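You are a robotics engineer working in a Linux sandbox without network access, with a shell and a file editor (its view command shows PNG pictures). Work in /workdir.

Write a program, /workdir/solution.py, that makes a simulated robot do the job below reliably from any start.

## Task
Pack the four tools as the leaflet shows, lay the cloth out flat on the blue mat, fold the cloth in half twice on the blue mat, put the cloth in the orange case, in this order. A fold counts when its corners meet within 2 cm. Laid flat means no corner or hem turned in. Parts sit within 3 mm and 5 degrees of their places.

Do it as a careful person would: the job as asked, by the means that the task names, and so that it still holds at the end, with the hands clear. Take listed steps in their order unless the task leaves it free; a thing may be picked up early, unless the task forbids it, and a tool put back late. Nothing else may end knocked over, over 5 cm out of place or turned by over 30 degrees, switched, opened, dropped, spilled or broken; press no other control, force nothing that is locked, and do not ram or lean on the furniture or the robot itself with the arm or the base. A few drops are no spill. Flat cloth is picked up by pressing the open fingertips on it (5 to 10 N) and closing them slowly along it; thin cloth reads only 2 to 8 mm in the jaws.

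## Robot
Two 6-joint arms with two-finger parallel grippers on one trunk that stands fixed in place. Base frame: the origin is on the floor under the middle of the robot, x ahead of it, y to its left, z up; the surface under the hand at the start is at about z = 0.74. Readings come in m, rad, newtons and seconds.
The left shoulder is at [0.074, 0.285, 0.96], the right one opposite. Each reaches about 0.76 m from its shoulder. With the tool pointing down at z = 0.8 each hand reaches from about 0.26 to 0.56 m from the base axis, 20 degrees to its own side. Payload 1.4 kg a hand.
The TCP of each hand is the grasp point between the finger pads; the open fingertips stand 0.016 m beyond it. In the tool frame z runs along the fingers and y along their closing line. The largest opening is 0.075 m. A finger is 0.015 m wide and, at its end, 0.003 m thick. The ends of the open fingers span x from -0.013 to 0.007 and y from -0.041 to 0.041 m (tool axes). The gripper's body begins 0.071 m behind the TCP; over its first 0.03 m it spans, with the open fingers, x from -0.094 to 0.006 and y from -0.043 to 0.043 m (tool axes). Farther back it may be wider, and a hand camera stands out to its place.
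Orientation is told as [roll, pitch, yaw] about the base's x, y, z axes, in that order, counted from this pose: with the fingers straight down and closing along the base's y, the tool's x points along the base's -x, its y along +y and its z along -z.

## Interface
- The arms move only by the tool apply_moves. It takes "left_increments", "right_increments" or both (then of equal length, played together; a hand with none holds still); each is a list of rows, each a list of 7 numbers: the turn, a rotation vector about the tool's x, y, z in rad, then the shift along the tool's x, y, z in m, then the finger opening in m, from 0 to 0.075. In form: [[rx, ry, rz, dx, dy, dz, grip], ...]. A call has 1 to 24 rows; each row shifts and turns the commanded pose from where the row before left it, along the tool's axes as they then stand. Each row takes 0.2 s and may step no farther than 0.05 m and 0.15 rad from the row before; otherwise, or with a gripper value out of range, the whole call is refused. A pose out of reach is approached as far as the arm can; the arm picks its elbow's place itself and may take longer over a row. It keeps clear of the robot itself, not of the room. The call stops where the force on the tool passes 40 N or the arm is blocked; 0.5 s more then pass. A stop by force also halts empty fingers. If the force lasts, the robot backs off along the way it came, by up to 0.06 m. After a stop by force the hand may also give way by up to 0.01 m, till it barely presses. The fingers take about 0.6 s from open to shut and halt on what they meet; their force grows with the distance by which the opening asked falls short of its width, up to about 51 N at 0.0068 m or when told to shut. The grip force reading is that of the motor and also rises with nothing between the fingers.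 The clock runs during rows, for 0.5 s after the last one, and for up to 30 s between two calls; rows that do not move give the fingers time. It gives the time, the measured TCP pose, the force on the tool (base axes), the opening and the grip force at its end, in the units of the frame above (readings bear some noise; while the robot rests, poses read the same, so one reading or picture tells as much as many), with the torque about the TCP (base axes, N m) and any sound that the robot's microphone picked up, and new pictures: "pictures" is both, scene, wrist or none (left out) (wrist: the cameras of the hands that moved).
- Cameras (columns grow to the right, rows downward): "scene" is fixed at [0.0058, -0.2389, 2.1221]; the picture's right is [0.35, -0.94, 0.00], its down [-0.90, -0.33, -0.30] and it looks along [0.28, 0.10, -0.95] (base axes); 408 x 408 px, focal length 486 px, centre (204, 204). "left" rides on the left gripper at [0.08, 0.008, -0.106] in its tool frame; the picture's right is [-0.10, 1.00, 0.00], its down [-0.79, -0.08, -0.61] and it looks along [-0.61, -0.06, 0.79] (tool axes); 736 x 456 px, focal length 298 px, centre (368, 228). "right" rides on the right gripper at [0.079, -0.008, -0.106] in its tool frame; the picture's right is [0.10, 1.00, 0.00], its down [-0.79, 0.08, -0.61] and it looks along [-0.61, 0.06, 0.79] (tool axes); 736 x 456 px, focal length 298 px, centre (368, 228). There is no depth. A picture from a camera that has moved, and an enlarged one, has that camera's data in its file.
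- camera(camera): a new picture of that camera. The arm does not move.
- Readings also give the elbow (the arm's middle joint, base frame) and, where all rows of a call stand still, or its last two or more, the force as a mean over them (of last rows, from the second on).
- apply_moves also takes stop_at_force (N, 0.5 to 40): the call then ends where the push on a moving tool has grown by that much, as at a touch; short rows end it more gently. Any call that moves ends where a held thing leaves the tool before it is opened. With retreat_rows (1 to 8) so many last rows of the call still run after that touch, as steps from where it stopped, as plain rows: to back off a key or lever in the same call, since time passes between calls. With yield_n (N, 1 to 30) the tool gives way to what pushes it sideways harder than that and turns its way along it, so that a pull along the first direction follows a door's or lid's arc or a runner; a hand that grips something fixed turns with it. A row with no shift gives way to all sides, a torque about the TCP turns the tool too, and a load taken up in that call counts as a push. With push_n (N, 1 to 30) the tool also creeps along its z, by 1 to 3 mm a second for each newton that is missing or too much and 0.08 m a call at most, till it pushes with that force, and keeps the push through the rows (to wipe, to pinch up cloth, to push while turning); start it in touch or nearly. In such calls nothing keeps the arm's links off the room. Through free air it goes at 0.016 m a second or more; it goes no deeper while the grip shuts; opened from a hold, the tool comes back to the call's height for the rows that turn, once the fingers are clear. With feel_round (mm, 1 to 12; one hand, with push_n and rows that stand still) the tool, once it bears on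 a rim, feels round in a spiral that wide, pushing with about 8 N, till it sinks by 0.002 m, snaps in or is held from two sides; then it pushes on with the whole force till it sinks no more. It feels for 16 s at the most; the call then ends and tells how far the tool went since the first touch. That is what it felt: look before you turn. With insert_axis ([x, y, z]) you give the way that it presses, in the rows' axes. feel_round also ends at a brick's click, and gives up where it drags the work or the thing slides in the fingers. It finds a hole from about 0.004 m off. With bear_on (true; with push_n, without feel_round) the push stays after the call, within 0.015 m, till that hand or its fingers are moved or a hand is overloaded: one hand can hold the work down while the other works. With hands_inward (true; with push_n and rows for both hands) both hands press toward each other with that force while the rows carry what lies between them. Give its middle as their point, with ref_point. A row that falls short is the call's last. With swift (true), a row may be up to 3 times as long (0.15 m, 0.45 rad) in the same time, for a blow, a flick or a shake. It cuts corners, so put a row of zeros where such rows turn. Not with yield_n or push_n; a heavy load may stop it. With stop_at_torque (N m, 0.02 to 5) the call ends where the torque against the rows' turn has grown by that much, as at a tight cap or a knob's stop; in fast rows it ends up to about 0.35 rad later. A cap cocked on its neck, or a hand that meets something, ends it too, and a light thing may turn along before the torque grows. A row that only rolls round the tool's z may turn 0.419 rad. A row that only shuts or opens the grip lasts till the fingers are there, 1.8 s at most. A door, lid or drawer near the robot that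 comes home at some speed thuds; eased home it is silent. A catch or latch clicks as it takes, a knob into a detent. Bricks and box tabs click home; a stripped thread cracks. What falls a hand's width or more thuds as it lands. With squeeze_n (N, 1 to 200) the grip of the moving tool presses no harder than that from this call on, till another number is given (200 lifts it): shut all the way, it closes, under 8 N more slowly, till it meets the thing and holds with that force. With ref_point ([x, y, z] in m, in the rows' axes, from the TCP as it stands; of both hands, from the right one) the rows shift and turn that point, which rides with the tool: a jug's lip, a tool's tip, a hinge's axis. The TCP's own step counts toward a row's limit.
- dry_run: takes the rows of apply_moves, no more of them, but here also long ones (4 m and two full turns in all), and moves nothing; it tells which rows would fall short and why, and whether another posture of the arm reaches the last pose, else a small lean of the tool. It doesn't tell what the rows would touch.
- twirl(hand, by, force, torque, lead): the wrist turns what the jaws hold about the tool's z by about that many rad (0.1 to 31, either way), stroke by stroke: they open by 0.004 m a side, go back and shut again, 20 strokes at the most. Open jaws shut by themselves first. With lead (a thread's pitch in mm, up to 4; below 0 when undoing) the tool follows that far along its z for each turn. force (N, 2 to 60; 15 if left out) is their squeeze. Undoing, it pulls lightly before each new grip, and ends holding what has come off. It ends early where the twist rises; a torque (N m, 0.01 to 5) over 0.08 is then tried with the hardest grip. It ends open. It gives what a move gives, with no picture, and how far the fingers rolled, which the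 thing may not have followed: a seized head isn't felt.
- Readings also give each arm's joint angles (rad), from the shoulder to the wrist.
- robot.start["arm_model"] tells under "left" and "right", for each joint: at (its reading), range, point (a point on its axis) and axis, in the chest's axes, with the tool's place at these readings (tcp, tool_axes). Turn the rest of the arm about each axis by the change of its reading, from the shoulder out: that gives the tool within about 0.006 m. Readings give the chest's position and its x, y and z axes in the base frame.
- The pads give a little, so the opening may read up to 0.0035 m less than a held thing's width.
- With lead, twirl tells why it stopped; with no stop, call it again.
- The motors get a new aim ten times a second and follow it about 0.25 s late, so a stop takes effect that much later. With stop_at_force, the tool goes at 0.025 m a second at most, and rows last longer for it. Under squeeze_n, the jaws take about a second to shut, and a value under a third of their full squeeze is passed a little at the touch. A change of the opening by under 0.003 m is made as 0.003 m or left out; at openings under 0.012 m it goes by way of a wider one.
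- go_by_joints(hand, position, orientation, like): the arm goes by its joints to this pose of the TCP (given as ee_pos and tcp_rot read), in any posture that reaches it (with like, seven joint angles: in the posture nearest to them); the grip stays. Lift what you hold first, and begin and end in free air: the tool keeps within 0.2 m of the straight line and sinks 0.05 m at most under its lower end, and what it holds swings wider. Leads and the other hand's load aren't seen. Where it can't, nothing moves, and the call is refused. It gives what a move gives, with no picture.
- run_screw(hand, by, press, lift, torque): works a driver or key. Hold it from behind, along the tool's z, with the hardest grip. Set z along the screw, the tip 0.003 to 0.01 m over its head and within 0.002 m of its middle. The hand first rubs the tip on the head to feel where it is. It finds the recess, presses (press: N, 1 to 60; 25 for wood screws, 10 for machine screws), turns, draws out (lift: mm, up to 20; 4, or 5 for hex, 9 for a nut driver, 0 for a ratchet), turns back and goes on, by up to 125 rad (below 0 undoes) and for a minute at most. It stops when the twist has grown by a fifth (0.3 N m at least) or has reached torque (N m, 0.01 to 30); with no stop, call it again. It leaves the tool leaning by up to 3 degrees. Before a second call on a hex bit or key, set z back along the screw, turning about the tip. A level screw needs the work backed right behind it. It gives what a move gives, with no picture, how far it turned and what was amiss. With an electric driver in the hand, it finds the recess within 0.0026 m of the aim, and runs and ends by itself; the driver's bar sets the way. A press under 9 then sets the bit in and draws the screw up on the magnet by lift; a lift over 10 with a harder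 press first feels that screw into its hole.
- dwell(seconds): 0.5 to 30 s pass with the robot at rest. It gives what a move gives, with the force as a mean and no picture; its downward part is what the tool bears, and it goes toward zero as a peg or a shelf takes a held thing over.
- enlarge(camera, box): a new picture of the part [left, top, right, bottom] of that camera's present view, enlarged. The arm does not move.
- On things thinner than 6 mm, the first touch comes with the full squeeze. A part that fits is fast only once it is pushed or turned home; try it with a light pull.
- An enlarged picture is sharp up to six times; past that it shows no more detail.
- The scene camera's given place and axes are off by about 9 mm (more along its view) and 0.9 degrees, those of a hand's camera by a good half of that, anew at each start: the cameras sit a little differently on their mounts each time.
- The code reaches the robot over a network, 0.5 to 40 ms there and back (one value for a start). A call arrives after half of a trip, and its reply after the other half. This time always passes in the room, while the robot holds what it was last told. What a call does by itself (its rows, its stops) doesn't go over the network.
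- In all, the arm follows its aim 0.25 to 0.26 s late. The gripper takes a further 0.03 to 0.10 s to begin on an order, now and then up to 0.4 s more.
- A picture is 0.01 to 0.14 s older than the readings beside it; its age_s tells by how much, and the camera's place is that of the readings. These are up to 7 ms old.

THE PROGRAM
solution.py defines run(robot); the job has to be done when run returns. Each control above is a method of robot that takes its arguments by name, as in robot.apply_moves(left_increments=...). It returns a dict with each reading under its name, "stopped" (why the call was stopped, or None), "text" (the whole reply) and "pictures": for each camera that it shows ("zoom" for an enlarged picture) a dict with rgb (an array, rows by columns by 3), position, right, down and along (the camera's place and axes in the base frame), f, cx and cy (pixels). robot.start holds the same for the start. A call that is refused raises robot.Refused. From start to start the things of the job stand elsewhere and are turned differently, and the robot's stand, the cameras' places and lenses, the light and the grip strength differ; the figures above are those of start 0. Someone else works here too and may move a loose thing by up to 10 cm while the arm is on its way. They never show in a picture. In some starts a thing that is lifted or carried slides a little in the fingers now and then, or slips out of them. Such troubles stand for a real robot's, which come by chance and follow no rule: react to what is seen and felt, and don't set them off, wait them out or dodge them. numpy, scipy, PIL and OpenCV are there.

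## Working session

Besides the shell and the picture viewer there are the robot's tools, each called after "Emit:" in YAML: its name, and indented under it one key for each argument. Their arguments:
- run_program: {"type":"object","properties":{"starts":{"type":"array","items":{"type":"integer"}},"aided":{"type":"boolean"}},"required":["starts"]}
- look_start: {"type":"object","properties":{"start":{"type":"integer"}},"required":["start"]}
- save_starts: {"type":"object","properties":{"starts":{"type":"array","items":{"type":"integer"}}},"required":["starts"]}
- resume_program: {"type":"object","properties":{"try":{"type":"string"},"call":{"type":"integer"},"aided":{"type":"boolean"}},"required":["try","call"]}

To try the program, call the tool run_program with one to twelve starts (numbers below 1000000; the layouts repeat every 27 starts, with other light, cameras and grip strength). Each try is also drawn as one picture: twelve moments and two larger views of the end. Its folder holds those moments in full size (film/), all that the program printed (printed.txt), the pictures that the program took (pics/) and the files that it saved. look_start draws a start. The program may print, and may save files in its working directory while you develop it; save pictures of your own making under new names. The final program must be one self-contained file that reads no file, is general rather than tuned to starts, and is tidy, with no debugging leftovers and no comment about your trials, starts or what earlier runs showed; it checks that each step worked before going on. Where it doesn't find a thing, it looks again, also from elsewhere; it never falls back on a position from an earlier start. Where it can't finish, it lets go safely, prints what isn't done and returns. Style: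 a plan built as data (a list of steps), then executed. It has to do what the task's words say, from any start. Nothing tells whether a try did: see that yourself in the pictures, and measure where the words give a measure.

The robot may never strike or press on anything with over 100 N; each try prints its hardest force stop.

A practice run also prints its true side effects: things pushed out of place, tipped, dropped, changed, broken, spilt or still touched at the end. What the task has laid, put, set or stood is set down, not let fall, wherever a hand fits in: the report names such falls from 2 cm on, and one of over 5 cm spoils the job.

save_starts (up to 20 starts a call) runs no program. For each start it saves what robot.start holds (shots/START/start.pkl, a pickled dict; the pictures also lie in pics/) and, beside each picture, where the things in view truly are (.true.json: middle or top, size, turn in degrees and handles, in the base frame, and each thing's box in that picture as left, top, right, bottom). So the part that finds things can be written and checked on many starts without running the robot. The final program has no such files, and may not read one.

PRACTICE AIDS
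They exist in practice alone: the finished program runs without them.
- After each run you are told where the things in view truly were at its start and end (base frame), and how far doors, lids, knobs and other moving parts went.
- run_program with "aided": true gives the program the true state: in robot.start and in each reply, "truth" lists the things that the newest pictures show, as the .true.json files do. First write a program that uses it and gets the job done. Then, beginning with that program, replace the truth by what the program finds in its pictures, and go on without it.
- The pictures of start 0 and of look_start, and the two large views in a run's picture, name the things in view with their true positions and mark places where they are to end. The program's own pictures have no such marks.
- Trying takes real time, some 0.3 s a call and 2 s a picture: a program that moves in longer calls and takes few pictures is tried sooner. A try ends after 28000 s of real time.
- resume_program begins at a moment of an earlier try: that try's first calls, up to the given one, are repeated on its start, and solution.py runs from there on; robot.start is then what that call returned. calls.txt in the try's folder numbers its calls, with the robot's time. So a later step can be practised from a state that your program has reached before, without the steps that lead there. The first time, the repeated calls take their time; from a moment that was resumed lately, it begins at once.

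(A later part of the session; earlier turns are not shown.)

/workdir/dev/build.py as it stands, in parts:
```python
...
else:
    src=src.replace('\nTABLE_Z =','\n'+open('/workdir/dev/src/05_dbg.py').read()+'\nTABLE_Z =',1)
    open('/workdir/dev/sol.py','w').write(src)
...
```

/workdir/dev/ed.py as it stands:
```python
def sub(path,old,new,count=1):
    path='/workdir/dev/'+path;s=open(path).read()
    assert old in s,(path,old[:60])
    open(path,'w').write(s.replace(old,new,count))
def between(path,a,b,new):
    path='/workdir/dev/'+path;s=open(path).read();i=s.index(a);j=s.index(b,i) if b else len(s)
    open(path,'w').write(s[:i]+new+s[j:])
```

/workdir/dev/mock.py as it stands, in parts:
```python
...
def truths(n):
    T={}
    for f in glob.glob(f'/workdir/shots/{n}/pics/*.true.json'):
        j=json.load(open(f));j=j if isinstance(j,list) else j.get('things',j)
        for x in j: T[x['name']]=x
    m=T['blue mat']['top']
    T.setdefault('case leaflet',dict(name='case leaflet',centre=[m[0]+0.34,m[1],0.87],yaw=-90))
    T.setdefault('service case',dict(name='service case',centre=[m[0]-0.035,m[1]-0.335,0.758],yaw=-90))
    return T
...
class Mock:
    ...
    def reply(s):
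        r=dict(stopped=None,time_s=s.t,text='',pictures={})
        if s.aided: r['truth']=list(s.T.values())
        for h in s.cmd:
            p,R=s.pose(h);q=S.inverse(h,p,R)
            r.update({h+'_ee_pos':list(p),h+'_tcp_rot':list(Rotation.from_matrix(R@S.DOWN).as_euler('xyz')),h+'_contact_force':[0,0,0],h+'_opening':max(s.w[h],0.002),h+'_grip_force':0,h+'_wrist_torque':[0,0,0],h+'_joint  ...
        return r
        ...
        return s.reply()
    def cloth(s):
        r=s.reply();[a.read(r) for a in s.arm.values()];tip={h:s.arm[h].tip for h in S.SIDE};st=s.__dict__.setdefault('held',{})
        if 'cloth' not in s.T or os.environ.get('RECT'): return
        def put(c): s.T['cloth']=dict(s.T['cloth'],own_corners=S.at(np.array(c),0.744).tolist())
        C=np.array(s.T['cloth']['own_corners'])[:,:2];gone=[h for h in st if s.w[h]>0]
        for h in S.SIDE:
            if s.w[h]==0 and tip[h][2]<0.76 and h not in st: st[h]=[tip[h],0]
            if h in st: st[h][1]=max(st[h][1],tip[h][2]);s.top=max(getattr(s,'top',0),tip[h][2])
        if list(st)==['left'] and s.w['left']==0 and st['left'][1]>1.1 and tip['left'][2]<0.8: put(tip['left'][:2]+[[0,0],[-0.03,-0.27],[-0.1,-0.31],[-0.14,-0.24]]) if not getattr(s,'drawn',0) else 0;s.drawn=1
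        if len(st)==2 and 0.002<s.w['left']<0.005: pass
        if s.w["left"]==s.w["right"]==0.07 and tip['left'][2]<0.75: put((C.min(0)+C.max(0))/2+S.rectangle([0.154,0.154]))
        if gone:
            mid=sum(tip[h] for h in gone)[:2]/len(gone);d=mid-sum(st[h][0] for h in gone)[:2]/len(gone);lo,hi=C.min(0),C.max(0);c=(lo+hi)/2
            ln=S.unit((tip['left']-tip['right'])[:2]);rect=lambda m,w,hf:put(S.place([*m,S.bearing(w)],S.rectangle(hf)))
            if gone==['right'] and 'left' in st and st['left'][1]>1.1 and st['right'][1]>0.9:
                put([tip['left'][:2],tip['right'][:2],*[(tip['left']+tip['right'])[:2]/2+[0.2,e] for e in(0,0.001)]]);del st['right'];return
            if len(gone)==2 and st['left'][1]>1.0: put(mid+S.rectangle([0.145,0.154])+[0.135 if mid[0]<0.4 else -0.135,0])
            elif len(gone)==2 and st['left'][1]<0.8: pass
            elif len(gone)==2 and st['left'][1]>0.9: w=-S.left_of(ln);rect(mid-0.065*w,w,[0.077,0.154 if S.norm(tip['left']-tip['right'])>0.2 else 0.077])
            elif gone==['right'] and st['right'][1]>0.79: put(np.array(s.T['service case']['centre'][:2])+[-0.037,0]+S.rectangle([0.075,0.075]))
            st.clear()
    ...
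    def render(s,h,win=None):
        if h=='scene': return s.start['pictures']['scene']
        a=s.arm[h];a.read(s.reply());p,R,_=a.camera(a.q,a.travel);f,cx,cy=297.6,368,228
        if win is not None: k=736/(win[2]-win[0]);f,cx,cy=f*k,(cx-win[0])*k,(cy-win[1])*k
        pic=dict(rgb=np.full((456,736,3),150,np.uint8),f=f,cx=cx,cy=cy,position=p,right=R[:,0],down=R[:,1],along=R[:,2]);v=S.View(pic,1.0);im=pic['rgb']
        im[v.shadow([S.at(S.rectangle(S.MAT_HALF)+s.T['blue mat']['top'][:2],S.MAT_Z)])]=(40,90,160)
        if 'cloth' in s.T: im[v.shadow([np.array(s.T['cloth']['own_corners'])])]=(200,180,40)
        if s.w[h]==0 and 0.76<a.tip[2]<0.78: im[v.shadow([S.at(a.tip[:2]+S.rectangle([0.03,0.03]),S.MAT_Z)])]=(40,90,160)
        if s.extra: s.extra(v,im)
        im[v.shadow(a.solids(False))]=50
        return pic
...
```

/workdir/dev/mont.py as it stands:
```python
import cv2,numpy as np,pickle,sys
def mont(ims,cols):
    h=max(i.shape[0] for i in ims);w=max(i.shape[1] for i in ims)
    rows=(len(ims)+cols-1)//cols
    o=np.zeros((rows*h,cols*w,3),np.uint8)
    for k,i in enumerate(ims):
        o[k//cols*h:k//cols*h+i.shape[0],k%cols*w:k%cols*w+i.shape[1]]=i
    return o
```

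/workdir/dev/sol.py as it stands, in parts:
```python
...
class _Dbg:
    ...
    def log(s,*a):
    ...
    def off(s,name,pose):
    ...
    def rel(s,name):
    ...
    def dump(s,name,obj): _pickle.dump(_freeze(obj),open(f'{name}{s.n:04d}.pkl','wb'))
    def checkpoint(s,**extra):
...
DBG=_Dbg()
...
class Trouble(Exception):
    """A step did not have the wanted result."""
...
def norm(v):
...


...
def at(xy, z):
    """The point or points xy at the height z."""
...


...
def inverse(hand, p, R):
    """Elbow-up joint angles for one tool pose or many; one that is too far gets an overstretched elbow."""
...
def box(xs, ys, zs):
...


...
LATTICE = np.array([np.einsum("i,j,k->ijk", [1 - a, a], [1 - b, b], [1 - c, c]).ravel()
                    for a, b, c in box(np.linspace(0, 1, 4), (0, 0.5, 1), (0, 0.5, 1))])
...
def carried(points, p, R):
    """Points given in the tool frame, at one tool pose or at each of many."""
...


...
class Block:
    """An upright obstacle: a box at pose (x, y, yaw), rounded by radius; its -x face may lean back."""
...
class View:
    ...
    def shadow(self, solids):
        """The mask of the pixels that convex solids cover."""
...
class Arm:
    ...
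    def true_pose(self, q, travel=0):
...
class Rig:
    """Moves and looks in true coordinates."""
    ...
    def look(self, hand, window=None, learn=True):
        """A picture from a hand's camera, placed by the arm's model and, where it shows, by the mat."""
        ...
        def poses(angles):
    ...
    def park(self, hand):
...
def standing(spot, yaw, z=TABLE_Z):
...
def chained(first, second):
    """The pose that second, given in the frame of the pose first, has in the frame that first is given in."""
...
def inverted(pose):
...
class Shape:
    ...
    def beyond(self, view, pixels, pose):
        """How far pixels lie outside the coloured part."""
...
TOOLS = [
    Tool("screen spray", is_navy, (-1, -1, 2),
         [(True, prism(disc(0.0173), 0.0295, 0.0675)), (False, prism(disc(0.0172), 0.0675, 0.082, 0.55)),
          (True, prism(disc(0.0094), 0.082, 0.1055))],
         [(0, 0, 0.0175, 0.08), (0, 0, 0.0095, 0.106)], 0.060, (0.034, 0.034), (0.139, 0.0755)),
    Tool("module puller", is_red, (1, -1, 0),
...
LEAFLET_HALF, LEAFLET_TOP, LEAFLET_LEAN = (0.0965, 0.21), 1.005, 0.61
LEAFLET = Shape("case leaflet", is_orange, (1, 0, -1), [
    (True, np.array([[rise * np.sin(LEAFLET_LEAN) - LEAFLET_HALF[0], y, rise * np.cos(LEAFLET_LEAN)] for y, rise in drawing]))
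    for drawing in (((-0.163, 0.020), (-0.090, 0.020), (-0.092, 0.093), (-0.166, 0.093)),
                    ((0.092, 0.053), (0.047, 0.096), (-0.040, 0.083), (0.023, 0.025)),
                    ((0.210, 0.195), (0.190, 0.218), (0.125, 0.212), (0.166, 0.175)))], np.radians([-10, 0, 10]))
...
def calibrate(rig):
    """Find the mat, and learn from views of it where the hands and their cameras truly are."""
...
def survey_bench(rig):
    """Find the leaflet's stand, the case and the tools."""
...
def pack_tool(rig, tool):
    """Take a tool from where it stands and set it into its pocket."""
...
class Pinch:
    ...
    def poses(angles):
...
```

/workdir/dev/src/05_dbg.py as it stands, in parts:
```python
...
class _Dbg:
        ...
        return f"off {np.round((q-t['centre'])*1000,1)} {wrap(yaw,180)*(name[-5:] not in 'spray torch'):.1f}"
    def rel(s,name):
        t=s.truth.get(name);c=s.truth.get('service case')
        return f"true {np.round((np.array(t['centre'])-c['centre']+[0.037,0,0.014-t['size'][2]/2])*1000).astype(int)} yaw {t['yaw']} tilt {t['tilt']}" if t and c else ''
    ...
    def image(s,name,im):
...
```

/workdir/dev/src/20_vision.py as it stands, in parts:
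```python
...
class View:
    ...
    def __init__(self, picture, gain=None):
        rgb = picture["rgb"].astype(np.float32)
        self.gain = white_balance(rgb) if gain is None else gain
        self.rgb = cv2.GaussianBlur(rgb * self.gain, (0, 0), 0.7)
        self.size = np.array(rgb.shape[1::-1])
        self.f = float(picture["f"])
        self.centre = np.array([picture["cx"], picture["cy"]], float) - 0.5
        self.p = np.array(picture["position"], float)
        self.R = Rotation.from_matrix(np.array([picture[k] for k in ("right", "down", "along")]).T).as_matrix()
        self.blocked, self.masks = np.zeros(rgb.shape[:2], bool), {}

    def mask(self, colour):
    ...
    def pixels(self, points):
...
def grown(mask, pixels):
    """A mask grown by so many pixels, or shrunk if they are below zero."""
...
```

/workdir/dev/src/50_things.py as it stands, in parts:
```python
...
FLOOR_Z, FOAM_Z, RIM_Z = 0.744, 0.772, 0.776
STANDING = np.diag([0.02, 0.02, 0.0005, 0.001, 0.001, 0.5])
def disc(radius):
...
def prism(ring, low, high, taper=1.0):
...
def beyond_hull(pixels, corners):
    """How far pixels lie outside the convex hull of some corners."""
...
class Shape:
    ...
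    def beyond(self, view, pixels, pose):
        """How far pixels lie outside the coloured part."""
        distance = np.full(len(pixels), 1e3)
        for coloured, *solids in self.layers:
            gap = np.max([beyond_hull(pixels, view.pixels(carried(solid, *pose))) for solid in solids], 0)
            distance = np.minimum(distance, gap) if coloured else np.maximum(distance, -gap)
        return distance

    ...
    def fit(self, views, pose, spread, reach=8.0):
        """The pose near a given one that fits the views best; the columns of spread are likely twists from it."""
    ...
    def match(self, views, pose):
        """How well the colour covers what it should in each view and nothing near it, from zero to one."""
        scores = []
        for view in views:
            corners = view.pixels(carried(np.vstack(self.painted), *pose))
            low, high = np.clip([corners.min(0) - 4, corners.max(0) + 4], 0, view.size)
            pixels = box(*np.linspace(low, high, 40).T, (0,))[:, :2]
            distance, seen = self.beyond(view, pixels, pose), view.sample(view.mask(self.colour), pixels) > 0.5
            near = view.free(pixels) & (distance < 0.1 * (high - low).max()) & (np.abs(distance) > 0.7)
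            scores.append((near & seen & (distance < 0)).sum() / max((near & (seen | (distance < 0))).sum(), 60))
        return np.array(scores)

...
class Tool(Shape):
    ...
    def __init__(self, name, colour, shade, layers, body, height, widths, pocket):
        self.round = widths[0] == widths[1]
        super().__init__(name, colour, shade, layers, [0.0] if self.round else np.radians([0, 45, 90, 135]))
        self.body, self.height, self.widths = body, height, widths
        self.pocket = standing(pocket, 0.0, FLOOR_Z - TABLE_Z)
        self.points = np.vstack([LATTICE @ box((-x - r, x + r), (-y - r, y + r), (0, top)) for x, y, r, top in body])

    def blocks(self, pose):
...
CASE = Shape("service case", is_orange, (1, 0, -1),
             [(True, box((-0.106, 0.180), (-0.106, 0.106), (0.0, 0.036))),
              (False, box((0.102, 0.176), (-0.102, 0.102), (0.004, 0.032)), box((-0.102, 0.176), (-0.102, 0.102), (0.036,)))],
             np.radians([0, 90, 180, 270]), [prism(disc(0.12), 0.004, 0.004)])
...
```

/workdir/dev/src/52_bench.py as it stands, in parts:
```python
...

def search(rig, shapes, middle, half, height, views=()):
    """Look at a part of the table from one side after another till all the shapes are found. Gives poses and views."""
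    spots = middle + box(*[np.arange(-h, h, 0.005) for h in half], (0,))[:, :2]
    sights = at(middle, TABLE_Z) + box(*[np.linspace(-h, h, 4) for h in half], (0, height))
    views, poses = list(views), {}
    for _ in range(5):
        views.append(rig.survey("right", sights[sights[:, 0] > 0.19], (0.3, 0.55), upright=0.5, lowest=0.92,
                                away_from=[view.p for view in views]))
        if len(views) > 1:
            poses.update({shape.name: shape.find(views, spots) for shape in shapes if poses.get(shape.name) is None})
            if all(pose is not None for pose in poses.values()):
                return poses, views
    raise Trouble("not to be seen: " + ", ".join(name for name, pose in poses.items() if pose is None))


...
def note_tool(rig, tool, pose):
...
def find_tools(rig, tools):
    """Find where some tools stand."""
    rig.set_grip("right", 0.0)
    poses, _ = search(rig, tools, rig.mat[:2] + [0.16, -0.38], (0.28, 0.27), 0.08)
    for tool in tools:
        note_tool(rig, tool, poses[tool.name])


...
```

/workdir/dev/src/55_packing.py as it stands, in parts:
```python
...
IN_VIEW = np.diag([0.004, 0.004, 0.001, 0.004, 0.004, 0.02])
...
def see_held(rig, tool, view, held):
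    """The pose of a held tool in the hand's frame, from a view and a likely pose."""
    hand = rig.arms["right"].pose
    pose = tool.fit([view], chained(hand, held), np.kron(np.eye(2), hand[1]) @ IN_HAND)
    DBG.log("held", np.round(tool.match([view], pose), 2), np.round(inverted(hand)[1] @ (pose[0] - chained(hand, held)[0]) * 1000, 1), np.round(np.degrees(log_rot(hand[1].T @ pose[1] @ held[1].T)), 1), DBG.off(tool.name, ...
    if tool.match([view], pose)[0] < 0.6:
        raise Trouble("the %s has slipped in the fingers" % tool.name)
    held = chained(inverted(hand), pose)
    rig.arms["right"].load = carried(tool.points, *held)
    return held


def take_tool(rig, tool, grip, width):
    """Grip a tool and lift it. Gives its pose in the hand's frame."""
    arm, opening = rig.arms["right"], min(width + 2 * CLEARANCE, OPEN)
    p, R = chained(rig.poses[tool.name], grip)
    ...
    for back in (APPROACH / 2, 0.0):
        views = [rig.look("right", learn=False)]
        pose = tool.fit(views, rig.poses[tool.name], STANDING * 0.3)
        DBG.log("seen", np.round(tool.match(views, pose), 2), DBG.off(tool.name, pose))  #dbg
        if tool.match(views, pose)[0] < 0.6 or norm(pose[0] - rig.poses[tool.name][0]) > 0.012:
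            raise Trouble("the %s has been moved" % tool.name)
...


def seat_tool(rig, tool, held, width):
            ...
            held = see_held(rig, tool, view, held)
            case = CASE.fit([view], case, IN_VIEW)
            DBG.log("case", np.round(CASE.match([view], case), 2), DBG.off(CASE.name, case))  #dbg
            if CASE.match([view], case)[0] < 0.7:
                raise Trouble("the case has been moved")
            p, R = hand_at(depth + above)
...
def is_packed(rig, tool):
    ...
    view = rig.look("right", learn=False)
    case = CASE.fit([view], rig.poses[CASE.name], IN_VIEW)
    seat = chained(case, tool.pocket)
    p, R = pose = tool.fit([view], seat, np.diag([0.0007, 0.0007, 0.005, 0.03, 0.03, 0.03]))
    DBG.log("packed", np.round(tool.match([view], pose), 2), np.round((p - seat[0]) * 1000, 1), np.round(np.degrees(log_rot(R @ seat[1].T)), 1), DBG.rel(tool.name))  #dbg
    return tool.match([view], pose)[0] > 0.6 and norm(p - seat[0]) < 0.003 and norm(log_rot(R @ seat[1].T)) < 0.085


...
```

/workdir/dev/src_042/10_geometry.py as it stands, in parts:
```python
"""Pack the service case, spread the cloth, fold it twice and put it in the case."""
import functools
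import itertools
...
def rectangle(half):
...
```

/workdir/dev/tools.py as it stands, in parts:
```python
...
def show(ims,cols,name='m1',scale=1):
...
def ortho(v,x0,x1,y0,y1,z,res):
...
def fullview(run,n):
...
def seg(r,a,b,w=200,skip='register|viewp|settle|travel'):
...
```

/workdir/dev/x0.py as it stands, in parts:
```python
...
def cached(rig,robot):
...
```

```bash
cd /workdir/dev; python - <<'E'
from ed import *
sub('mock.py',"        if s.extra: s.extra(v,im)\n","""        s.things()
        for sh,col in((S.LEAFLET,(170,80,30)),(S.CASE,(170,80,30)),*sorted(zip(S.TOOLS,((20,45,100),(130,30,25),(30,90,45),(60,35,100))),key=lambda x:-S.norm(s.P[x[0].name][0]-p))):
            for c,*solids in sh.layers: im[np.all([v.shadow([S.carried(x,*s.P[sh.name])]) for x in solids],0)]=col if c else (70,70,70)
        if s.extra: s.extra(v,im)
""")
sub('mock.py',"    def cloth(s):\n","""    def things(s):
        T=s.T
        if not hasattr(s,'P'):
            s.P={t.name:S.standing(T.get(t.name,dict(centre=[0.6,-0.5]))['centre'][:2],np.radians(T.get(t.name,dict(yaw=0))['yaw']+90*(t.name!='dusting brush'))) for t in S.TOOLS};s.tool=None
            s.P['service case']=S.standing(np.array(T['service case']['centre'][:2])-[0.037,0],0);s.P['case leaflet']=S.standing(T['case leaflet']['centre'][:2],np.radians(T['case leaflet']['yaw']+90))
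        a=s.arm['right'];hand=a.true_pose(S.inverse('right',*s.cmd['right']))[:2]
        if s.tool and s.w['right']>0:
            p,R=s.P[s.tool[0]];s.P[s.tool[0]]=(S.at(p,max(p[2],0.744 if p[1]<s.P['service case'][0][1]+0.1 else 0.742)),R);s.tool=None
        if s.tool: s.P[s.tool[0]]=S.chained(hand,s.tool[1])
        elif s.w['right']==0:
            for t in S.TOOLS:
                p,R=s.P[t.name]
                if S.norm(p+t.height*S.UP-hand[0])<0.01: s.tool=t.name,S.chained(S.inverted(hand),(p,R)),t.widths[int(abs(hand[1][:,1]@R[:,1])>0.5)]
    def cloth(s):
        s.things()
""")
sub('mock.py',"h+'_opening':max(s.w[h],0.002)","h+'_opening':max(s.w[h],s.tool[2] if h=='right' and getattr(s,'tool',0) else 0.002)")
E
cat > e23.py <<'E'
def run(robot):
    rig=Rig(robot)
    if cached(rig,robot):
        x,y,_=rig.mat
        rig.blocks = {LEAFLET.name: [Block((x + 0.32, y, 0), (0.1, 0.33), LEAFLET_TOP, lean=0.55)],"unseen": [Block((x + 0.2, y - 0.45, 0), (0.25, 0.24), 0.85)]}
        rig.park('left')
    else: calibrate(rig);DBG.dump('calib',dict(arms={h:vars(a) for h,a in rig.arms.items()},rig=dict(mat=rig.mat),truth=DBG.truth,scene=dict(position=DBG.scene['position'])))
    survey_bench(rig);DBG.checkpoint()
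    for t in TOOLS: pack_tool(rig,t);print(t.name[-5:],DBG.rel(t.name));DBG.checkpoint()
E
python build.py x0.py e23.py && python mock.py 24 2>&1 | tail; grep -v "register\|travel\|viewp\|settle" /tmp/mock/dbg.txt | cut -c1-150 | head -40
```

```text
spray true [ 263 -112   -4] yaw 126.0 tilt 0
EXC Trouble('the case has been moved') [82, 2269, 1448, 1403]
24 sim 77 cpu 5
[28 34s 1r] anchor [ 0.016 -0.002 -0.   ] -0.0 [0.3596 0.0595 0.0004]
[28 34s 1r] anchor [ 0. -0. -0.] 0.0 [0.3596 0.0595 0.0005]
[33 39s 2r] find case leaflet (array([1.  , 0.99]), 'off [-1.2 -0.3 -0.8] 0.1')
[37 43s 2r] find service case (array([1., 1.]), 'off [0.1 1.  0.4] -0.0')
[42 49s 2r] find screen spray (array([0.99, 0.98]), 'off [-2.2  1.1 -0.3] -0.0')
[42 49s 3r] find module puller (array([1.  , 0.99]), 'off [-0.8  0.9 -0. ] -3.2')
[42 49s 3r] find dusting brush (array([0.89, 0.85]), 'off [ 8.5  1.7 -0.1] -32.5')
[42 49s 3r] find pocket torch (array([0.98, 0.97]), 'off [-0.9  1.5 -0.1] 0.0')
[43 49s 3r] checkpoint 43
[43 49s 3r] grip screen spray 0.44 [-12.  10.] 0.034
[45 51s 3r] seen [1.] off [-0.6  1.2 -0.2] -0.0
[47 53s 3r] seen [1.] off [-0.7  1.2 -0.2] -0.0
[49 55s 3r] gripped 0.034 [-0.1 -0.1 -0. ]
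[51 56s 3r] held [1.] [-0.3 -0.3  0.3] [-0.1 -0.1 -0.1] off [-0.7  0.4 49.6] -0.0
[53 59s 3r] held [0.94] [-0.6  0.   0.1] [ 0.   0.  -0.1] off [-123.4  188.2   62.4] 0.0
[53 59s 3r] case [0.99] off [-0.6  0.5  0.5] -0.0
[56 60s 3r] held [0.95] [-0.  -0.1  0.2] [-0.   0.  -0.1] off [-124.4  188.    42.6] 0.0
[56 60s 3r] case [0.99] off [-0.9  0.4  0.6] 0.0
[59 62s 3r] over off [-125.   187.9   35.8] 0.0 true [ 263 -112   -4] yaw 126.0 tilt 0
[60 63s 3r] dipped 0.0162 true [ 263 -112   -4] yaw 126.0 tilt 0
[61 65s 3r] sunk -0.0058 true [ 263 -112   -4] yaw 126.0 tilt 0
[64 67s 3r] packed [0.69] [ 0.  -0.5  0.2] [ 0.5 -0.3 -0.1] true [ 263 -112   -4] yaw 126.0 tilt 0
[65 68s 3r] checkpoint 65
[65 68s 3r] grip module puller 0.73 [-10.  35.] 0.018
[67 71s 4r] seen [1.] off [-1.8  1.1 -0. ] 0.4
[69 72s 4r] seen [1.] off [-1.9  0.8  0. ] -0.3
[71 74s 4r] gripped 0.018 [-0.1  0.  -0.1]
[73 75s 4r] held [1.] [0.  0.7 0.2] [0.5 0.1 0.1] off [-1.7  2.  49.8] -0.7
[75 77s 5r] held [1.] [ 0.  -0.3 -0. ] [0.3 0.1 0.8] off [-198.   -17.1   62.4] 6.2
[75 77s 5r] case [0.58] off [-1.3  0.6  0.1] 0.1
[75 77s 5r] TROUBLE the case has been moved ['seat_tool:1403']
[75 77s 5r] Traceback (most recent call last):
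  File "/workdir/solution.py", line 82, in run
    try: f(robot)
         ~^^^^^^^
  File "/workdir/solution.py", line 2269, in run
    for t in TOOLS: pack_tool(rig,t);print(t.name[-5:],DBG.rel(t.name));DBG.checkpoint()
                    ~~~~~~~~~^^^^^^^
  File "/workdir/solution.py", line 1448, in pack_tool
    seat_tool(rig, tool, take_tool(rig, tool, grip, width), width)
```

```bash
cd /workdir/dev; python - <<'E'
from ed import *
sub('src/20_vision.py','''        self.blocked, self.masks = np.zeros(rgb.shape[:2], bool), {}
''','''        self.blocked, self.masks, self.level = np.zeros(rgb.shape[:2], bool), {}, 0.0

    def behind(self, solids, level=0.0):
        """The same view for a thing that some solids hide, as something does whatever of it lies below a level."""
        view = copy.copy(self)
        view.blocked, view.level = self.blocked | grown(self.shadow(solids), 2), level
        return view
''')
sub('src/10_geometry.py','import functools','import copy\nimport functools')
sub('src/50_things.py','''            gap = np.max([beyond_hull(pixels, view.pixels(carried(solid, *pose))) for solid in solids], 0)
''','''            solids = [np.maximum(carried(solid, *pose), [-9, -9, view.level]) for solid in solids]
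            gap = np.max([beyond_hull(pixels, view.pixels(solid)) for solid in solids], 0)
''')
sub('src/50_things.py','''        self.points = np.vstack([LATTICE @ box((-x - r, x + r), (-y - r, y + r), (0, top)) for x, y, r, top in body])
''','''        self.solids = [prism(disc(r) if r else rectangle((x, y)), 0.0, top) for x, y, r, top in body]
        self.points = np.vstack([LATTICE @ box((-x - r, x + r), (-y - r, y + r), (0, top)) for x, y, r, top in body])
''')
sub('src/52_bench.py','''def search(rig''','''def view_of(rig, view, shape, level=0.0):
    """A view without what the known tools in front of a thing hide of it."""
    def away(name):
        return norm(rig.poses[name][0][:2] - view.p[:2])

    front = [tool for tool in TOOLS if tool.name in rig.poses and (shape is CASE or away(tool.name) < away(shape.name))]
    return view.behind([carried(solid, *rig.poses[tool.name]) for tool in front for solid in tool.solids], level)


def search(rig''')
sub('src/52_bench.py','''    poses, _ = search(rig, tools, rig.mat[:2] + [0.16, -0.38], (0.28, 0.27), 0.08)
    for tool in tools:
        note_tool(rig, tool, poses[tool.name])
''','''    poses, views = search(rig, tools, rig.mat[:2] + [0.16, -0.38], (0.28, 0.27), 0.08, 3)
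    rig.poses.update(poses)
    for tool in tools:
        clear = [view_of(rig, view, tool) for view in views]
        fits = [tool.fit(clear, standing(poses[tool.name][0], yaw), STANDING, 4.0) for yaw in tool.yaws]
        note_tool(rig, tool, max(fits, key=lambda pose: tool.match(clear, pose).sum()))
        DBG.log("refit", tool.name, np.round(tool.match(clear, rig.poses[tool.name]), 2), DBG.off(tool.name, rig.poses[tool.name]))  #dbg
''')
sub('src/52_bench.py','height, views=()):','height, least=2):')
sub('src/52_bench.py','views, poses = list(views), {}','views, poses = [], {}')
sub('src/52_bench.py','if len(views) > 1:','if len(views) >= least:')
sub('src/55_packing.py','''    held = chained(inverted(hand), pose)
''','''    held, rig.poses[tool.name] = chained(inverted(hand), pose), pose
''')
sub('src/55_packing.py','''        views = [rig.look("right", learn=False)]
''','''        views = [view_of(rig, rig.look("right", learn=False), tool)]
''')
sub('src/55_packing.py','''            case = CASE.fit([view], case, IN_VIEW)
''','''            view = view_of(rig, view, CASE)
            case = CASE.fit([view], case, IN_VIEW)
''')
sub('src/55_packing.py','''    case = CASE.fit([view], rig.poses[CASE.name], IN_VIEW)
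    seat = chained(case, tool.pocket)
''','''    seat = chained(CASE.fit([view_of(rig, view, CASE)], rig.poses[CASE.name], IN_VIEW), tool.pocket)
    view = view_of(rig, view, tool, FOAM_Z)
''')
E
python build.py x0.py e23.py && python mock.py 24 10 2>&1 | tail -12; grep  "find\|refit\|grip \|packed\|TROU" /tmp/mock/dbg.txt | cut -c1-150 | head -40
```

```text
spray true [ 263 -112   -4] yaw 126.0 tilt 0
EXC Trouble('the case has been moved') [83, 2292, 1471, 1426]
24 sim 80 cpu 5
EXC KeyError('size') [83, 2291, 1313, 1282, 1159, 57]
10 sim 38 cpu 2
    poses.update({shape.name: shape.find(views, spots) for shape in shapes if poses.get(shape.name) is None})
  File "/workdir/solution.py", line 1159, in find
    DBG.log("find", self.name, None if best is None else (np.round(scores[best], 2), DBG.off(self.name, found[best])))  #dbg
```

```bash
cd /workdir/dev; sed -i "s/name='case leaflet',centre=/name='case leaflet',size=[0.42,0.193,0.265],centre=/; s/name='service case',centre=/name='service case',size=[0,0,0.036],centre=/" mock.py; python - <<'E'
from ed import *
sub('src/55_packing.py','''            if CASE.match([view], case)[0] < 0.7:
''','''            DBG.shape(view, CASE, case)  #dbg
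            if CASE.match([view], case)[0] < 0.7:
''')
sub('src/05_dbg.py','''    def rel(s,name):''','''    def shape(s,v,shape,pose):
        g=np.indices(v.size//2).reshape(2,-1).T*2.0;m=(shape.beyond(v,g,pose)<0).reshape(v.size//2).T;im=np.clip(v.rgb*1.5,0,255)[::2,::2].copy();im[m&~grown(m,-1)]=255;im[v.blocked[::2,::2]]*=0.5
        s.image(shape.name[-4:],im)
    def rel(s,name):''')
E
python build.py x0.py e23.py && python mock.py 24 2>&1 | tail -12; grep  "find\|refit\|grip \|packed\|TROU\|case " /tmp/mock/dbg.txt | cut -c1-150 | head -40; python - <<'E'
from tools import *
show([cv2.imread(f) for f in sorted(glob.glob('/tmp/mock/d*.jpg'))],3)
E
```

```text
spray true [ 263 -112   -4] yaw 126.0 tilt 0
EXC Trouble('the case has been moved') [86, 2296, 1475, 1430]
24 sim 80 cpu 5
[33 39s 2r] find case leaflet (array([1.  , 0.99]), 'off [-1.2 -0.3 -0.8] 0.1')
[37 43s 2r] find service case (array([1., 1.]), 'off [0.1 1.  0.4] -0.0')
[44 51s 3r] find screen spray (array([0.99, 0.99, 0.98]), 'off [-2.   1.3 -0.4] -0.0')
[44 51s 3r] find module puller (array([1.  , 0.99, 0.99]), 'off [-1.4  0.7  0. ] 0.1')
[44 51s 3r] find dusting brush (array([1. , 1. , 0.7]), 'off [-1.6  1.3 -0.3] -3.3')
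[44 51s 3r] find pocket torch (array([1.  , 0.99, 0.96]), 'off [-1.   1.4 -0.1] 0.0')
[44 51s 3r] refit screen spray [0.97 0.99 0.99] off [-2.1  1.4 -0.4] -0.0
[44 51s 3r] refit module puller [0.99 0.99 1.  ] off [-1.4  0.6  0. ] 0.1
[44 51s 3r] refit dusting brush [0.92 1.   1.  ] off [-2.2  1.8 -0.1] -3.5
[44 51s 3r] refit pocket torch [0.97 0.97 1.  ] off [-1.1  1.7 -0.1] 0.0
[45 51s 3r] grip screen spray 0.44 [-7. 10.] 0.034
[55 61s 4r] case [1.] off [-0.6  0.5  0.2] 0.0
[58 63s 4r] case [1.] off [-0.9 -0.1  0.7] 0.0
[66 70s 4r] packed [0.69] [ 0.2 -0.3 -0.9] [ 0.6 -0.1 -0. ] true [ 263 -112   -4] yaw 126.0 tilt 0
[67 71s 4r] grip module puller 0.73 [-7. 35.] 0.018
[77 80s 5r] case [0.65] off [-1.2  0.7 -0. ] 0.0
[77 80s 5r] TROUBLE the case has been moved ['seat_tool:1430']
    raise Trouble("the case has been moved")
<run_path>.Trouble: the case has been moved
```

View /workdir/dev/m1.png

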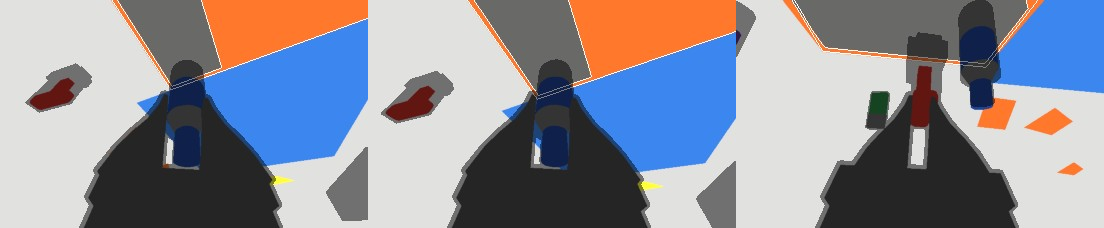

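```bash
cd /workdir/dev; python - <<'E'
from ed import *
sub('src/50_things.py','np.linspace(low, high, 40).T','np.linspace(low, high, 90).T')
sub('src/50_things.py','(distance < 0.1 * (high - low).max()) & (np.abs(distance) > 0.7)','(distance < 8) & (np.abs(distance) > 0.7)')
sub('src/55_packing.py','''    if tool.match([view], pose)[0] < 0.6:
        raise Trouble("the %s has slipped''','''    DBG.shape(view, tool, pose)  #dbg
    if tool.match([view], pose)[0] < 0.6:
        raise Trouble("the %s has slipped''')
sub('src/55_packing.py','''    return tool.match([view], pose)[0] > 0.6 and''','''    DBG.shape(view, tool, pose)  #dbg
    return tool.match([view], pose)[0] > 0.6 and''')
sub('src/55_packing.py','''        if tool.match(views, pose)[0] < 0.6 or''','''        DBG.shape(views[0], tool, pose)  #dbg
        if tool.match(views, pose)[0] < 0.6 or''')
E
python build.py x0.py e23.py && python mock.py 24 10 2>&1 | tail -12
```

```text
spray true [ 263 -112   -4] yaw 126.0 tilt 0
EXC Trouble('the case has been moved') [86, 2299, 1478, 1432]
24 sim 80 cpu 6
spray true [301 -87  -4] yaw 122.0 tilt 0
uller true [ 243 -166   -4] yaw -25.0 tilt 0
brush true [248  89  -4] yaw -143.0 tilt 0
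torch true [220 -87  -4] yaw -178.0 tilt 0
10 sim 130 cpu 10
```

```bash
cd /workdir/dev; sed -i 's/if CASE.match(\[view\], case)\[0\] < 0.7:/if CASE.match([view], case)[0] < 0.4:/' src/55_packing.py; python build.py x0.py e23.py && python mock.py 24 2>&1 | tail -3
```

```text
brush true [376 -72  -4] yaw -76.0 tilt 0
torch true [ 166 -204   -4] yaw 60.0 tilt 0
24 sim 127 cpu 9
```

Emit:
run_program:
  starts: [1,9,25,24]
  aided: true

```text
start 1: the program ran to its end; ended at 23 s after 18 calls; force stops 0; side effects: none; picture: runs/043_start1/film.png
truly, at the start (base frame, m): screen spray middle [0.656, -0.237, 0.793], turned 81.0 degrees; module puller middle [0.583, -0.346, 0.772], turned -49.0 degrees; dusting brush middle [0.631, -0.41, 0.785], turned -160.0 degrees; pocket torch middle [0.659, -0.366, 0.782], turned -173.0 degrees; cloth middle [0.431, 0.388, 0.759], its own corners [[0.314, 0.406, 0.746], [0.386, 0.361, 0.741], [0.518, 0.342, 0.742], [0.492, 0.508, 0.741]], 24% lying open; blue mat top [0.41, 0.06, 0.742], turned -90.0 degrees; orange case top [0.338, -0.275, 0.744], turned -90.0 degrees; service case middle [0.375, -0.275, 0.758], turned -90.0 degrees; brush holder middle [0.57, -0.245, 0.749], turned -90.0 degrees
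truly, at the end (base frame, m): screen spray middle [0.656, -0.237, 0.793], turned 81.0 degrees; module puller middle [0.583, -0.346, 0.772], turned -49.0 degrees; dusting brush middle [0.631, -0.41, 0.785], turned -160.0 degrees; pocket torch middle [0.659, -0.366, 0.782], turned -173.0 degrees; cloth middle [0.431, 0.388, 0.759], its own corners [[0.314, 0.406, 0.746], [0.386, 0.361, 0.741], [0.518, 0.342, 0.742], [0.492, 0.508, 0.741]], 24% lying open; blue mat top [0.41, 0.06, 0.742], turned -90.0 degrees; orange case top [0.338, -0.275, 0.744], turned -90.0 degrees; service case middle [0.375, -0.275, 0.758], turned -90.0 degrees; scrap tray middle [0.43, 0.645, 0.755], turned -90.0 degrees
EXC Trouble('no clear way for the right arm') [86, 2298, 1319, 1304, 1282, 1041, 1035]

start 9: the program ran to its end; ended at 19 s after 16 calls; force stops 2, the hardest at 40 N; side effects: none; picture: runs/043_start9/film.png
truly, at the start (base frame, m): screen spray middle [0.583, -0.278, 0.793], turned 96.0 degrees; module puller middle [0.432, -0.398, 0.772], turned -124.0 degrees; dusting brush middle [0.714, -0.212, 0.785], turned -136.0 degrees; pocket torch middle [0.6, -0.183, 0.782], turned 84.0 degrees; cloth middle [0.366, 0.474, 0.759], its own corners [[0.238, 0.457, 0.745], [0.308, 0.434, 0.741], [0.449, 0.408, 0.741], [0.386, 0.531, 0.763]], 28% lying open; blue mat top [0.36, 0.11, 0.742], turned -90.0 degrees; orange case top [0.288, -0.225, 0.744], turned -90.0 degrees; service case middle [0.325, -0.225, 0.758], turned -90.0 degrees; brush holder middle [0.52, -0.195, 0.749], turned -90.0 degrees; case leaflet middle [0.701, 0.152, 0.873], turned -91.0 degrees
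truly, at the end (base frame, m): screen spray middle [0.583, -0.278, 0.793], turned 96.0 degrees; module puller middle [0.432, -0.398, 0.772], turned -124.0 degrees; dusting brush middle [0.714, -0.212, 0.785], turned -136.0 degrees; pocket torch middle [0.6, -0.183, 0.782], turned 84.0 degrees; cloth middle [0.366, 0.474, 0.759], its own corners [[0.238, 0.457, 0.745], [0.308, 0.434, 0.741], [0.449, 0.408, 0.741], [0.386, 0.531, 0.763]], 28% lying open; blue mat top [0.36, 0.11, 0.742], turned -90.0 degrees; orange case top [0.288, -0.225, 0.744], turned -90.0 degrees; service case middle [0.325, -0.225, 0.758], turned -90.0 degrees; brush holder middle [0.52, -0.195, 0.749], turned -90.0 degrees; scrap tray middle [0.38, 0.695, 0.755], turned -90.0 degrees
EXC Trouble('no clear way for the right arm') [86, 2298, 1319, 1304, 1282, 1041, 1035]

start 25: the program ran to its end; ended at 19 s after 16 calls; force stops 0; side effects: none; picture: runs/043_start25/film.png
truly, at the start (base frame, m): screen spray middle [0.729, -0.4, 0.793], turned 149.0 degrees; module puller middle [0.536, -0.54, 0.772], turned 120.0 degrees; dusting brush middle [0.585, -0.384, 0.785], turned -17.0 degrees; pocket torch middle [0.596, -0.29, 0.782], turned 98.0 degrees; cloth middle [0.357, 0.32, 0.757], its own corners [[0.227, 0.315, 0.745], [0.3, 0.292, 0.74], [0.446, 0.263, 0.743], [0.423, 0.455, 0.741]], 33% lying open; blue mat top [0.36, -0.04, 0.742], turned -90.0 degrees; orange case top [0.288, -0.375, 0.744], turned -90.0 degrees; service case middle [0.325, -0.375, 0.758], turned -90.0 degrees; brush holder middle [0.52, -0.345, 0.749], turned -90.0 degrees; case leaflet middle [0.689, -0.037, 0.873], turned -91.0 degrees
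truly, at the end (base frame, m): screen spray middle [0.729, -0.4, 0.793], turned 149.0 degrees; module puller middle [0.536, -0.54, 0.772], turned 120.0 degrees; dusting brush middle [0.585, -0.384, 0.785], turned -17.0 degrees; pocket torch middle [0.596, -0.29, 0.782], turned 98.0 degrees; cloth middle [0.357, 0.32, 0.757], its own corners [[0.227, 0.315, 0.745], [0.3, 0.292, 0.74], [0.446, 0.263, 0.743], [0.423, 0.455, 0.741]], 33% lying open; blue mat top [0.36, -0.04, 0.742], turned -90.0 degrees; orange case top [0.288, -0.375, 0.744], turned -90.0 degrees; service case middle [0.325, -0.375, 0.758], turned -90.0 degrees; scrap tray middle [0.38, 0.545, 0.755], turned -90.0 degrees; brush holder middle [0.52, -0.345, 0.749], turned -90.0 degrees; hood knob middle [0.375, 0.78, 0.836], turned -90.0 degrees; sending box hood middle [0.375, 0.78, 0.787], turned -90.0 degrees
EXC Trouble('no clear way for the right arm') [86, 2298, 1319, 1304, 1282, 1041, 1035]

start 24: the program ran to its end; ended at 53 s after 43 calls; force stops 0; side effects: none; picture: runs/043_start24/film.png
truly, at the start (base frame, m): screen spray middle [0.551, -0.387, 0.793], turned 126.0 degrees; module puller middle [0.625, -0.238, 0.772], turned 83.0 degrees; dusting brush middle [0.664, -0.347, 0.785], turned -76.0 degrees; pocket torch middle [0.454, -0.479, 0.782], turned 60.0 degrees; cloth middle [0.367, 0.409, 0.761], its own corners [[0.255, 0.433, 0.749], [0.311, 0.387, 0.741], [0.437, 0.345, 0.741], [0.418, 0.51, 0.743]], 23% lying open; blue mat top [0.36, 0.06, 0.742], turned -90.0 degrees; orange case top [0.288, -0.275, 0.744], turned -90.0 degrees; service case middle [0.325, -0.275, 0.758], turned -90.0 degrees; brush holder middle [0.52, -0.245,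 0.749], turned -90.0 degrees; case leaflet middle [0.699, 0.057, 0.873], turned -96.0 degrees
truly, at the end (base frame, m): screen spray middle [0.551, -0.387, 0.793], turned 126.0 degrees; module puller middle [0.625, -0.238, 0.772], turned 83.0 degrees; dusting brush middle [0.664, -0.347, 0.785], turned -76.0 degrees; pocket torch middle [0.454, -0.479, 0.782], turned 60.0 degrees; cloth middle [0.367, 0.409, 0.761], its own corners [[0.255, 0.433, 0.749], [0.311, 0.387, 0.741], [0.437, 0.345, 0.741], [0.418, 0.51, 0.743]], 23% lying open; blue mat top [0.36, 0.06, 0.742], turned -90.0 degrees; orange case top [0.288, -0.275, 0.744], turned -90.0 degrees; service case middle [0.325, -0.275, 0.758], turned -90.0 degrees; scrap tray middle [0.38, 0.645, 0.755], turned -90.0 degrees; brush holder middle [0.52, -0.245, 0.749], turned -90.0 degrees
EXC Trouble('no clear way for the right arm') [86, 2298, 1319, 1304, 1282, 1041, 1035]
```

```bash
cd /workdir/dev; python - <<'E'
from tools import *
seg('043_start9',0,99,w=330,skip='settle|regis');seg('043_start24',28,99,skip='settle|regis',w=330)
E
```

```text
--- 043_start9
0 travel [left] .0 .027 .048
2 viewpoint right [ .46 -.05 1.13] [ 1.02 -.75 -1.03] 1.0
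2 travel [right] .0 .029 .05
4 viewpoint right [ .43 -.05 .93] [-.19 -.96 .36] 1.0
4 travel [right] .0 .022 .043
6 find case leaflet (array([.84 .84]) off [-6.1 2.8 -.1] .9)
6 viewpoint right [ .28 -.03 1.01] [-.19 -.2 -.03] 1.0
6 travel [right] .0 .023 .044
8 viewpoint right [ .43 -.43 .97] [ 1.05 -.05 -.23] 1.0
8 travel [right] .0 .029 .05
10 find service case (array([.99 .99]) off [ .6 -.5 .4] .0)
11 viewpoint right [ .32 -.52 .93] [ .75 -.91 .03] .84375
11 travel [right] .0 .031 .052
12 !! STOP stopped in row 3 (right hand): the force on the tool passed its limit at 40 N (the readings are from after the stop); the commanded pose is now the measured one
13 travel [right] .0 .038 .059
14 !! STOP stopped in row 3 (right hand): the force on the tool passed its limit at 40 N (the readings are from after the stop); the commanded pose is now the measured one
15 travel [right] .0 .039 .06
16 !! STOP stopped in row 4 (right hand): the arm was blocked (hand on something outside); the commanded pose is now the measured one
16 Traceback (most recent call last):
--- 043_start24
28 anchor [ .021 -.001 -. ] -.001 [ .3648 .0606 -.0006]
28 anchor [ . -. -.] .0 [ .3649 .0606 -.0005]
29 viewpoint right [ .61 -.21 1.02] [ .23 -.81 .8 ] 1.0
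29 travel [right] .0 .012 .033
31 viewpoint right [ .41 -.04 1.07] [ .23 -.6 -. ] 1.0
31 travel [right] .0 .029 .05
33 find case leaflet (array([.86 .82]) off [-5.2 3.9 -.1] .3)
33 viewpoint right [ .29 -.1 1. ] [ .06 -.07 -.06] 1.0
33 travel [right] .0 .03 .051
35 viewpoint right [ .25 -.43 1.01] [-.19 .02 -.23] 1.0
35 travel [right] .0 .018 .039
37 find service case (array([.99 .99]) off [ 1.2 -.3 .5] -.1)
38 viewpoint right [ .31 -.53 .92] [ .65 -.91 .03] .84375
38 travel [right] .0 .018 .039
39 !! STOP stopped in row 8 (right hand): the arm was blocked (forearm on something outside); the commanded pose is now the measured one
40 travel [right] .0 .036 .057
41 !! STOP stopped in row 4 (right hand): the arm was blocked (forearm on something outside); the commanded pose is now the measured one
42 travel [right] .0 .034 .055
43 !! STOP stopped in row 3 (right hand): the arm was blocked (forearm on something outside); the commanded pose is now the measured one
43 Traceback (most recent call last):
```

```bash
cd /workdir/dev; ls ../runs/043_start9/film; python - <<'E'
from tools import *
ims=[fit(cv2.imread(sorted(glob.glob(f'/workdir/runs/043_start{n}/film/*'))[k]),600,450) for n in (9,24,25) for k in (9,)]
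ims+=[fit(cv2.imread(f'/workdir/shots/{n}/pics/000_scene.png'),600,450) for n in (9,24,19)]
show(ims,3)
seg('043_start25',11,99,w=130,skip='settle|regis');seg('043_start1',11,99,skip='settle|regis',w=130)
E
```

```text
00_0s.png
01_0s.png
02_6s.png
03_6s.png
04_6s.png
05_13s.png
06_13s.png
07_19s.png
08_19s.png
09_19s.png
10_19s.png
11_19s.png
--- 043_start25
11 viewpoint right [ .26 -.57 .99] [ .45 -.75 .03] .8125
11 travel [right] .0 .079 .1
12 !! STOP stopped in row 5 (right hand): the arm was blocked; the commanded pose is now the measured one
13 travel [right] .0 .079 .1
14 !! STOP stopped in row 3 (right hand): the arm was blocked (forearm on something outside); the commanded pose is now the measured 
15 travel [right] .0 .079 .1
16 !! STOP stopped in row 3 (right hand): the arm was blocked; the commanded pose is now the measured one
16 Traceback (most recent call last):
--- 043_start1
11 viewpoint right [ .25 -.46 .97] [ .18 -.76 .22] .84375
11 travel [right] .0 .03 .051
13 viewpoint right [ .4 -.61 1. ] [ .49 -.73 .48] .78125
13 travel [right] .0 .039 .06
14 !! STOP stopped in row 3 (right hand): the arm was blocked (forearm on something outside); the commanded pose is now the measured 
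15 travel [right] .0 .042 .063
16 !! STOP stopped in row 3 (right hand): the arm was blocked (forearm on something outside); the commanded pose is now the measured 
17 travel [right] .0 .051 .072
18 !! STOP stopped in row 3 (right hand): the arm was blocked (forearm on something outside); the commanded pose is now the measured 
18 Traceback (most recent call last):
```

View /workdir/dev/m1.png

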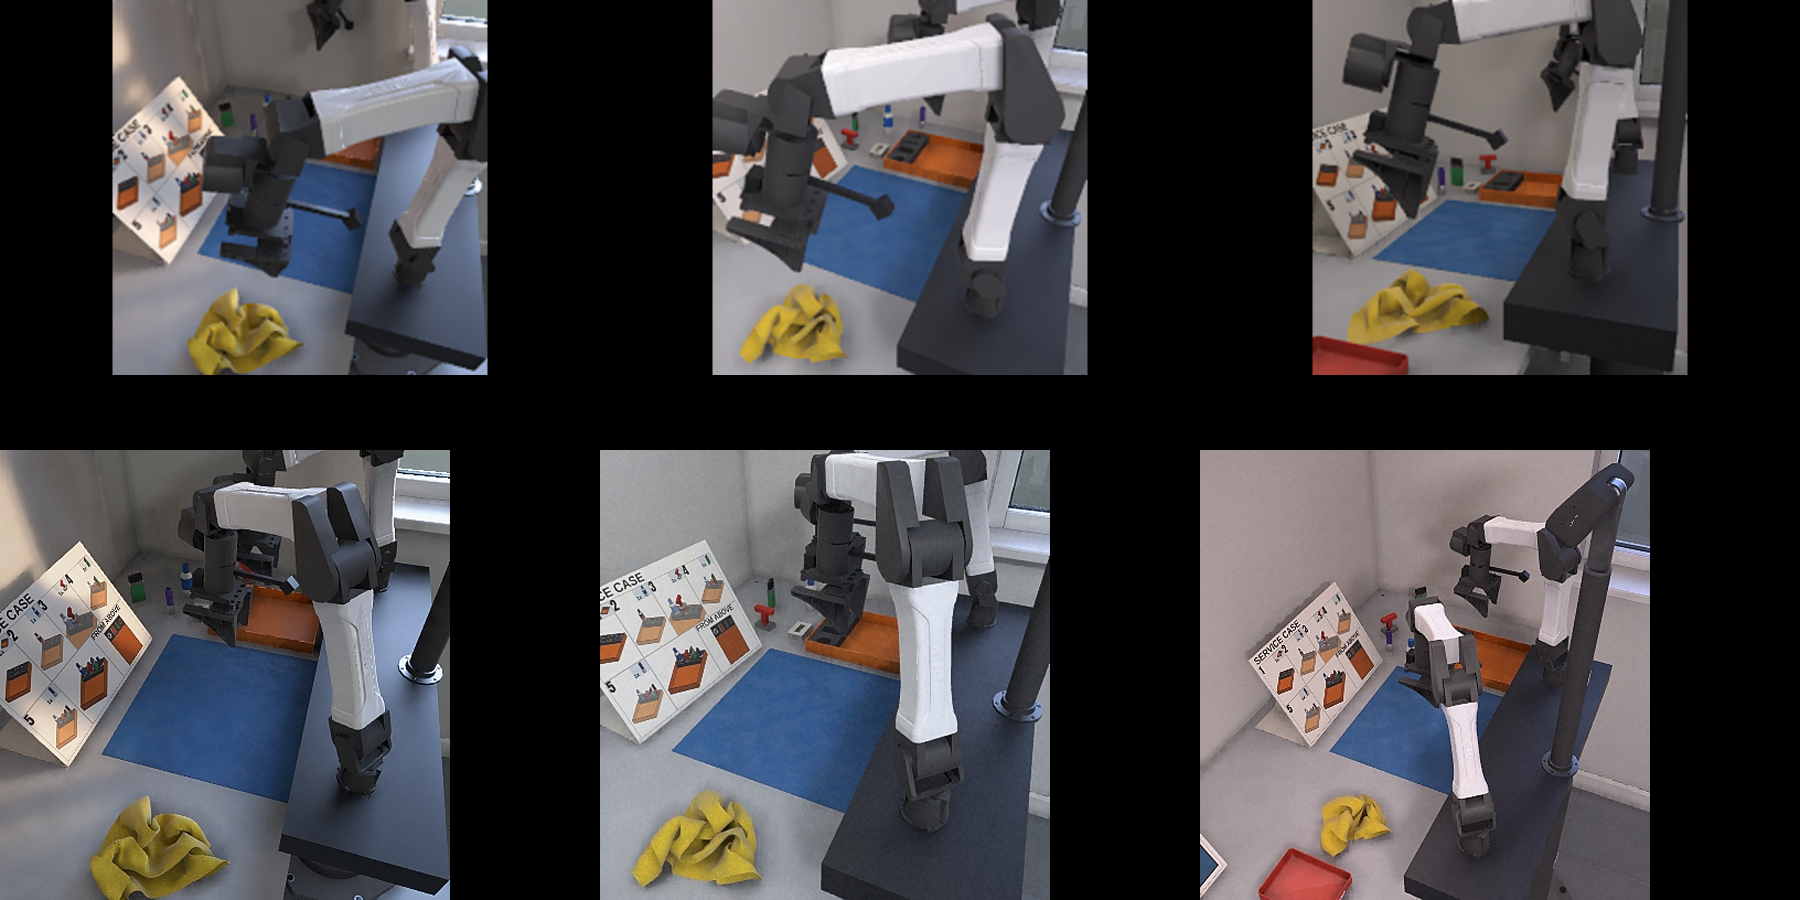

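```bash
cd /workdir/dev; python - <<'E'
from tools import *
ims=[]
for r,n in (('043_start1',13),('043_start24',37),('043_start25',10),('007_start23',34),('043_start9',10),('043_start24',33)):
    v=fullview(r,n);m=v.d['mat'];res=0.0015
    im=ortho(v,m[0]-0.2,m[0]+0.6,m[1]-0.8,m[1]-0.1,0.74,res);im=(im-np.median(im[im>0]))*3+128
    for k in (0.6,0.65,0.7): cv2.line(im,(int((k-0.1)/res),0),(int((k-0.1)/res),533),(0,255,0)) if k==0.65 else cv2.line(im,(int((k-0.1)/res),0),(int((k-0.1)/res),30),(0,255,0))
    for k in (0.4,0.45,0.5): cv2.line(im,(0,int((0.6-k)/res)),(40,int((0.6-k)/res)),(0,255,0))
    ims.append(im)
show(ims,3)
E
grep -h "stopped\|blocked" ../runs/043_start24/calls.txt | head -3; tail -2 ../runs/043_start24/calls.txt | cut -c1-300
```

```text
42 52.1 s go_by_joints
43 53.2 s apply_moves
```

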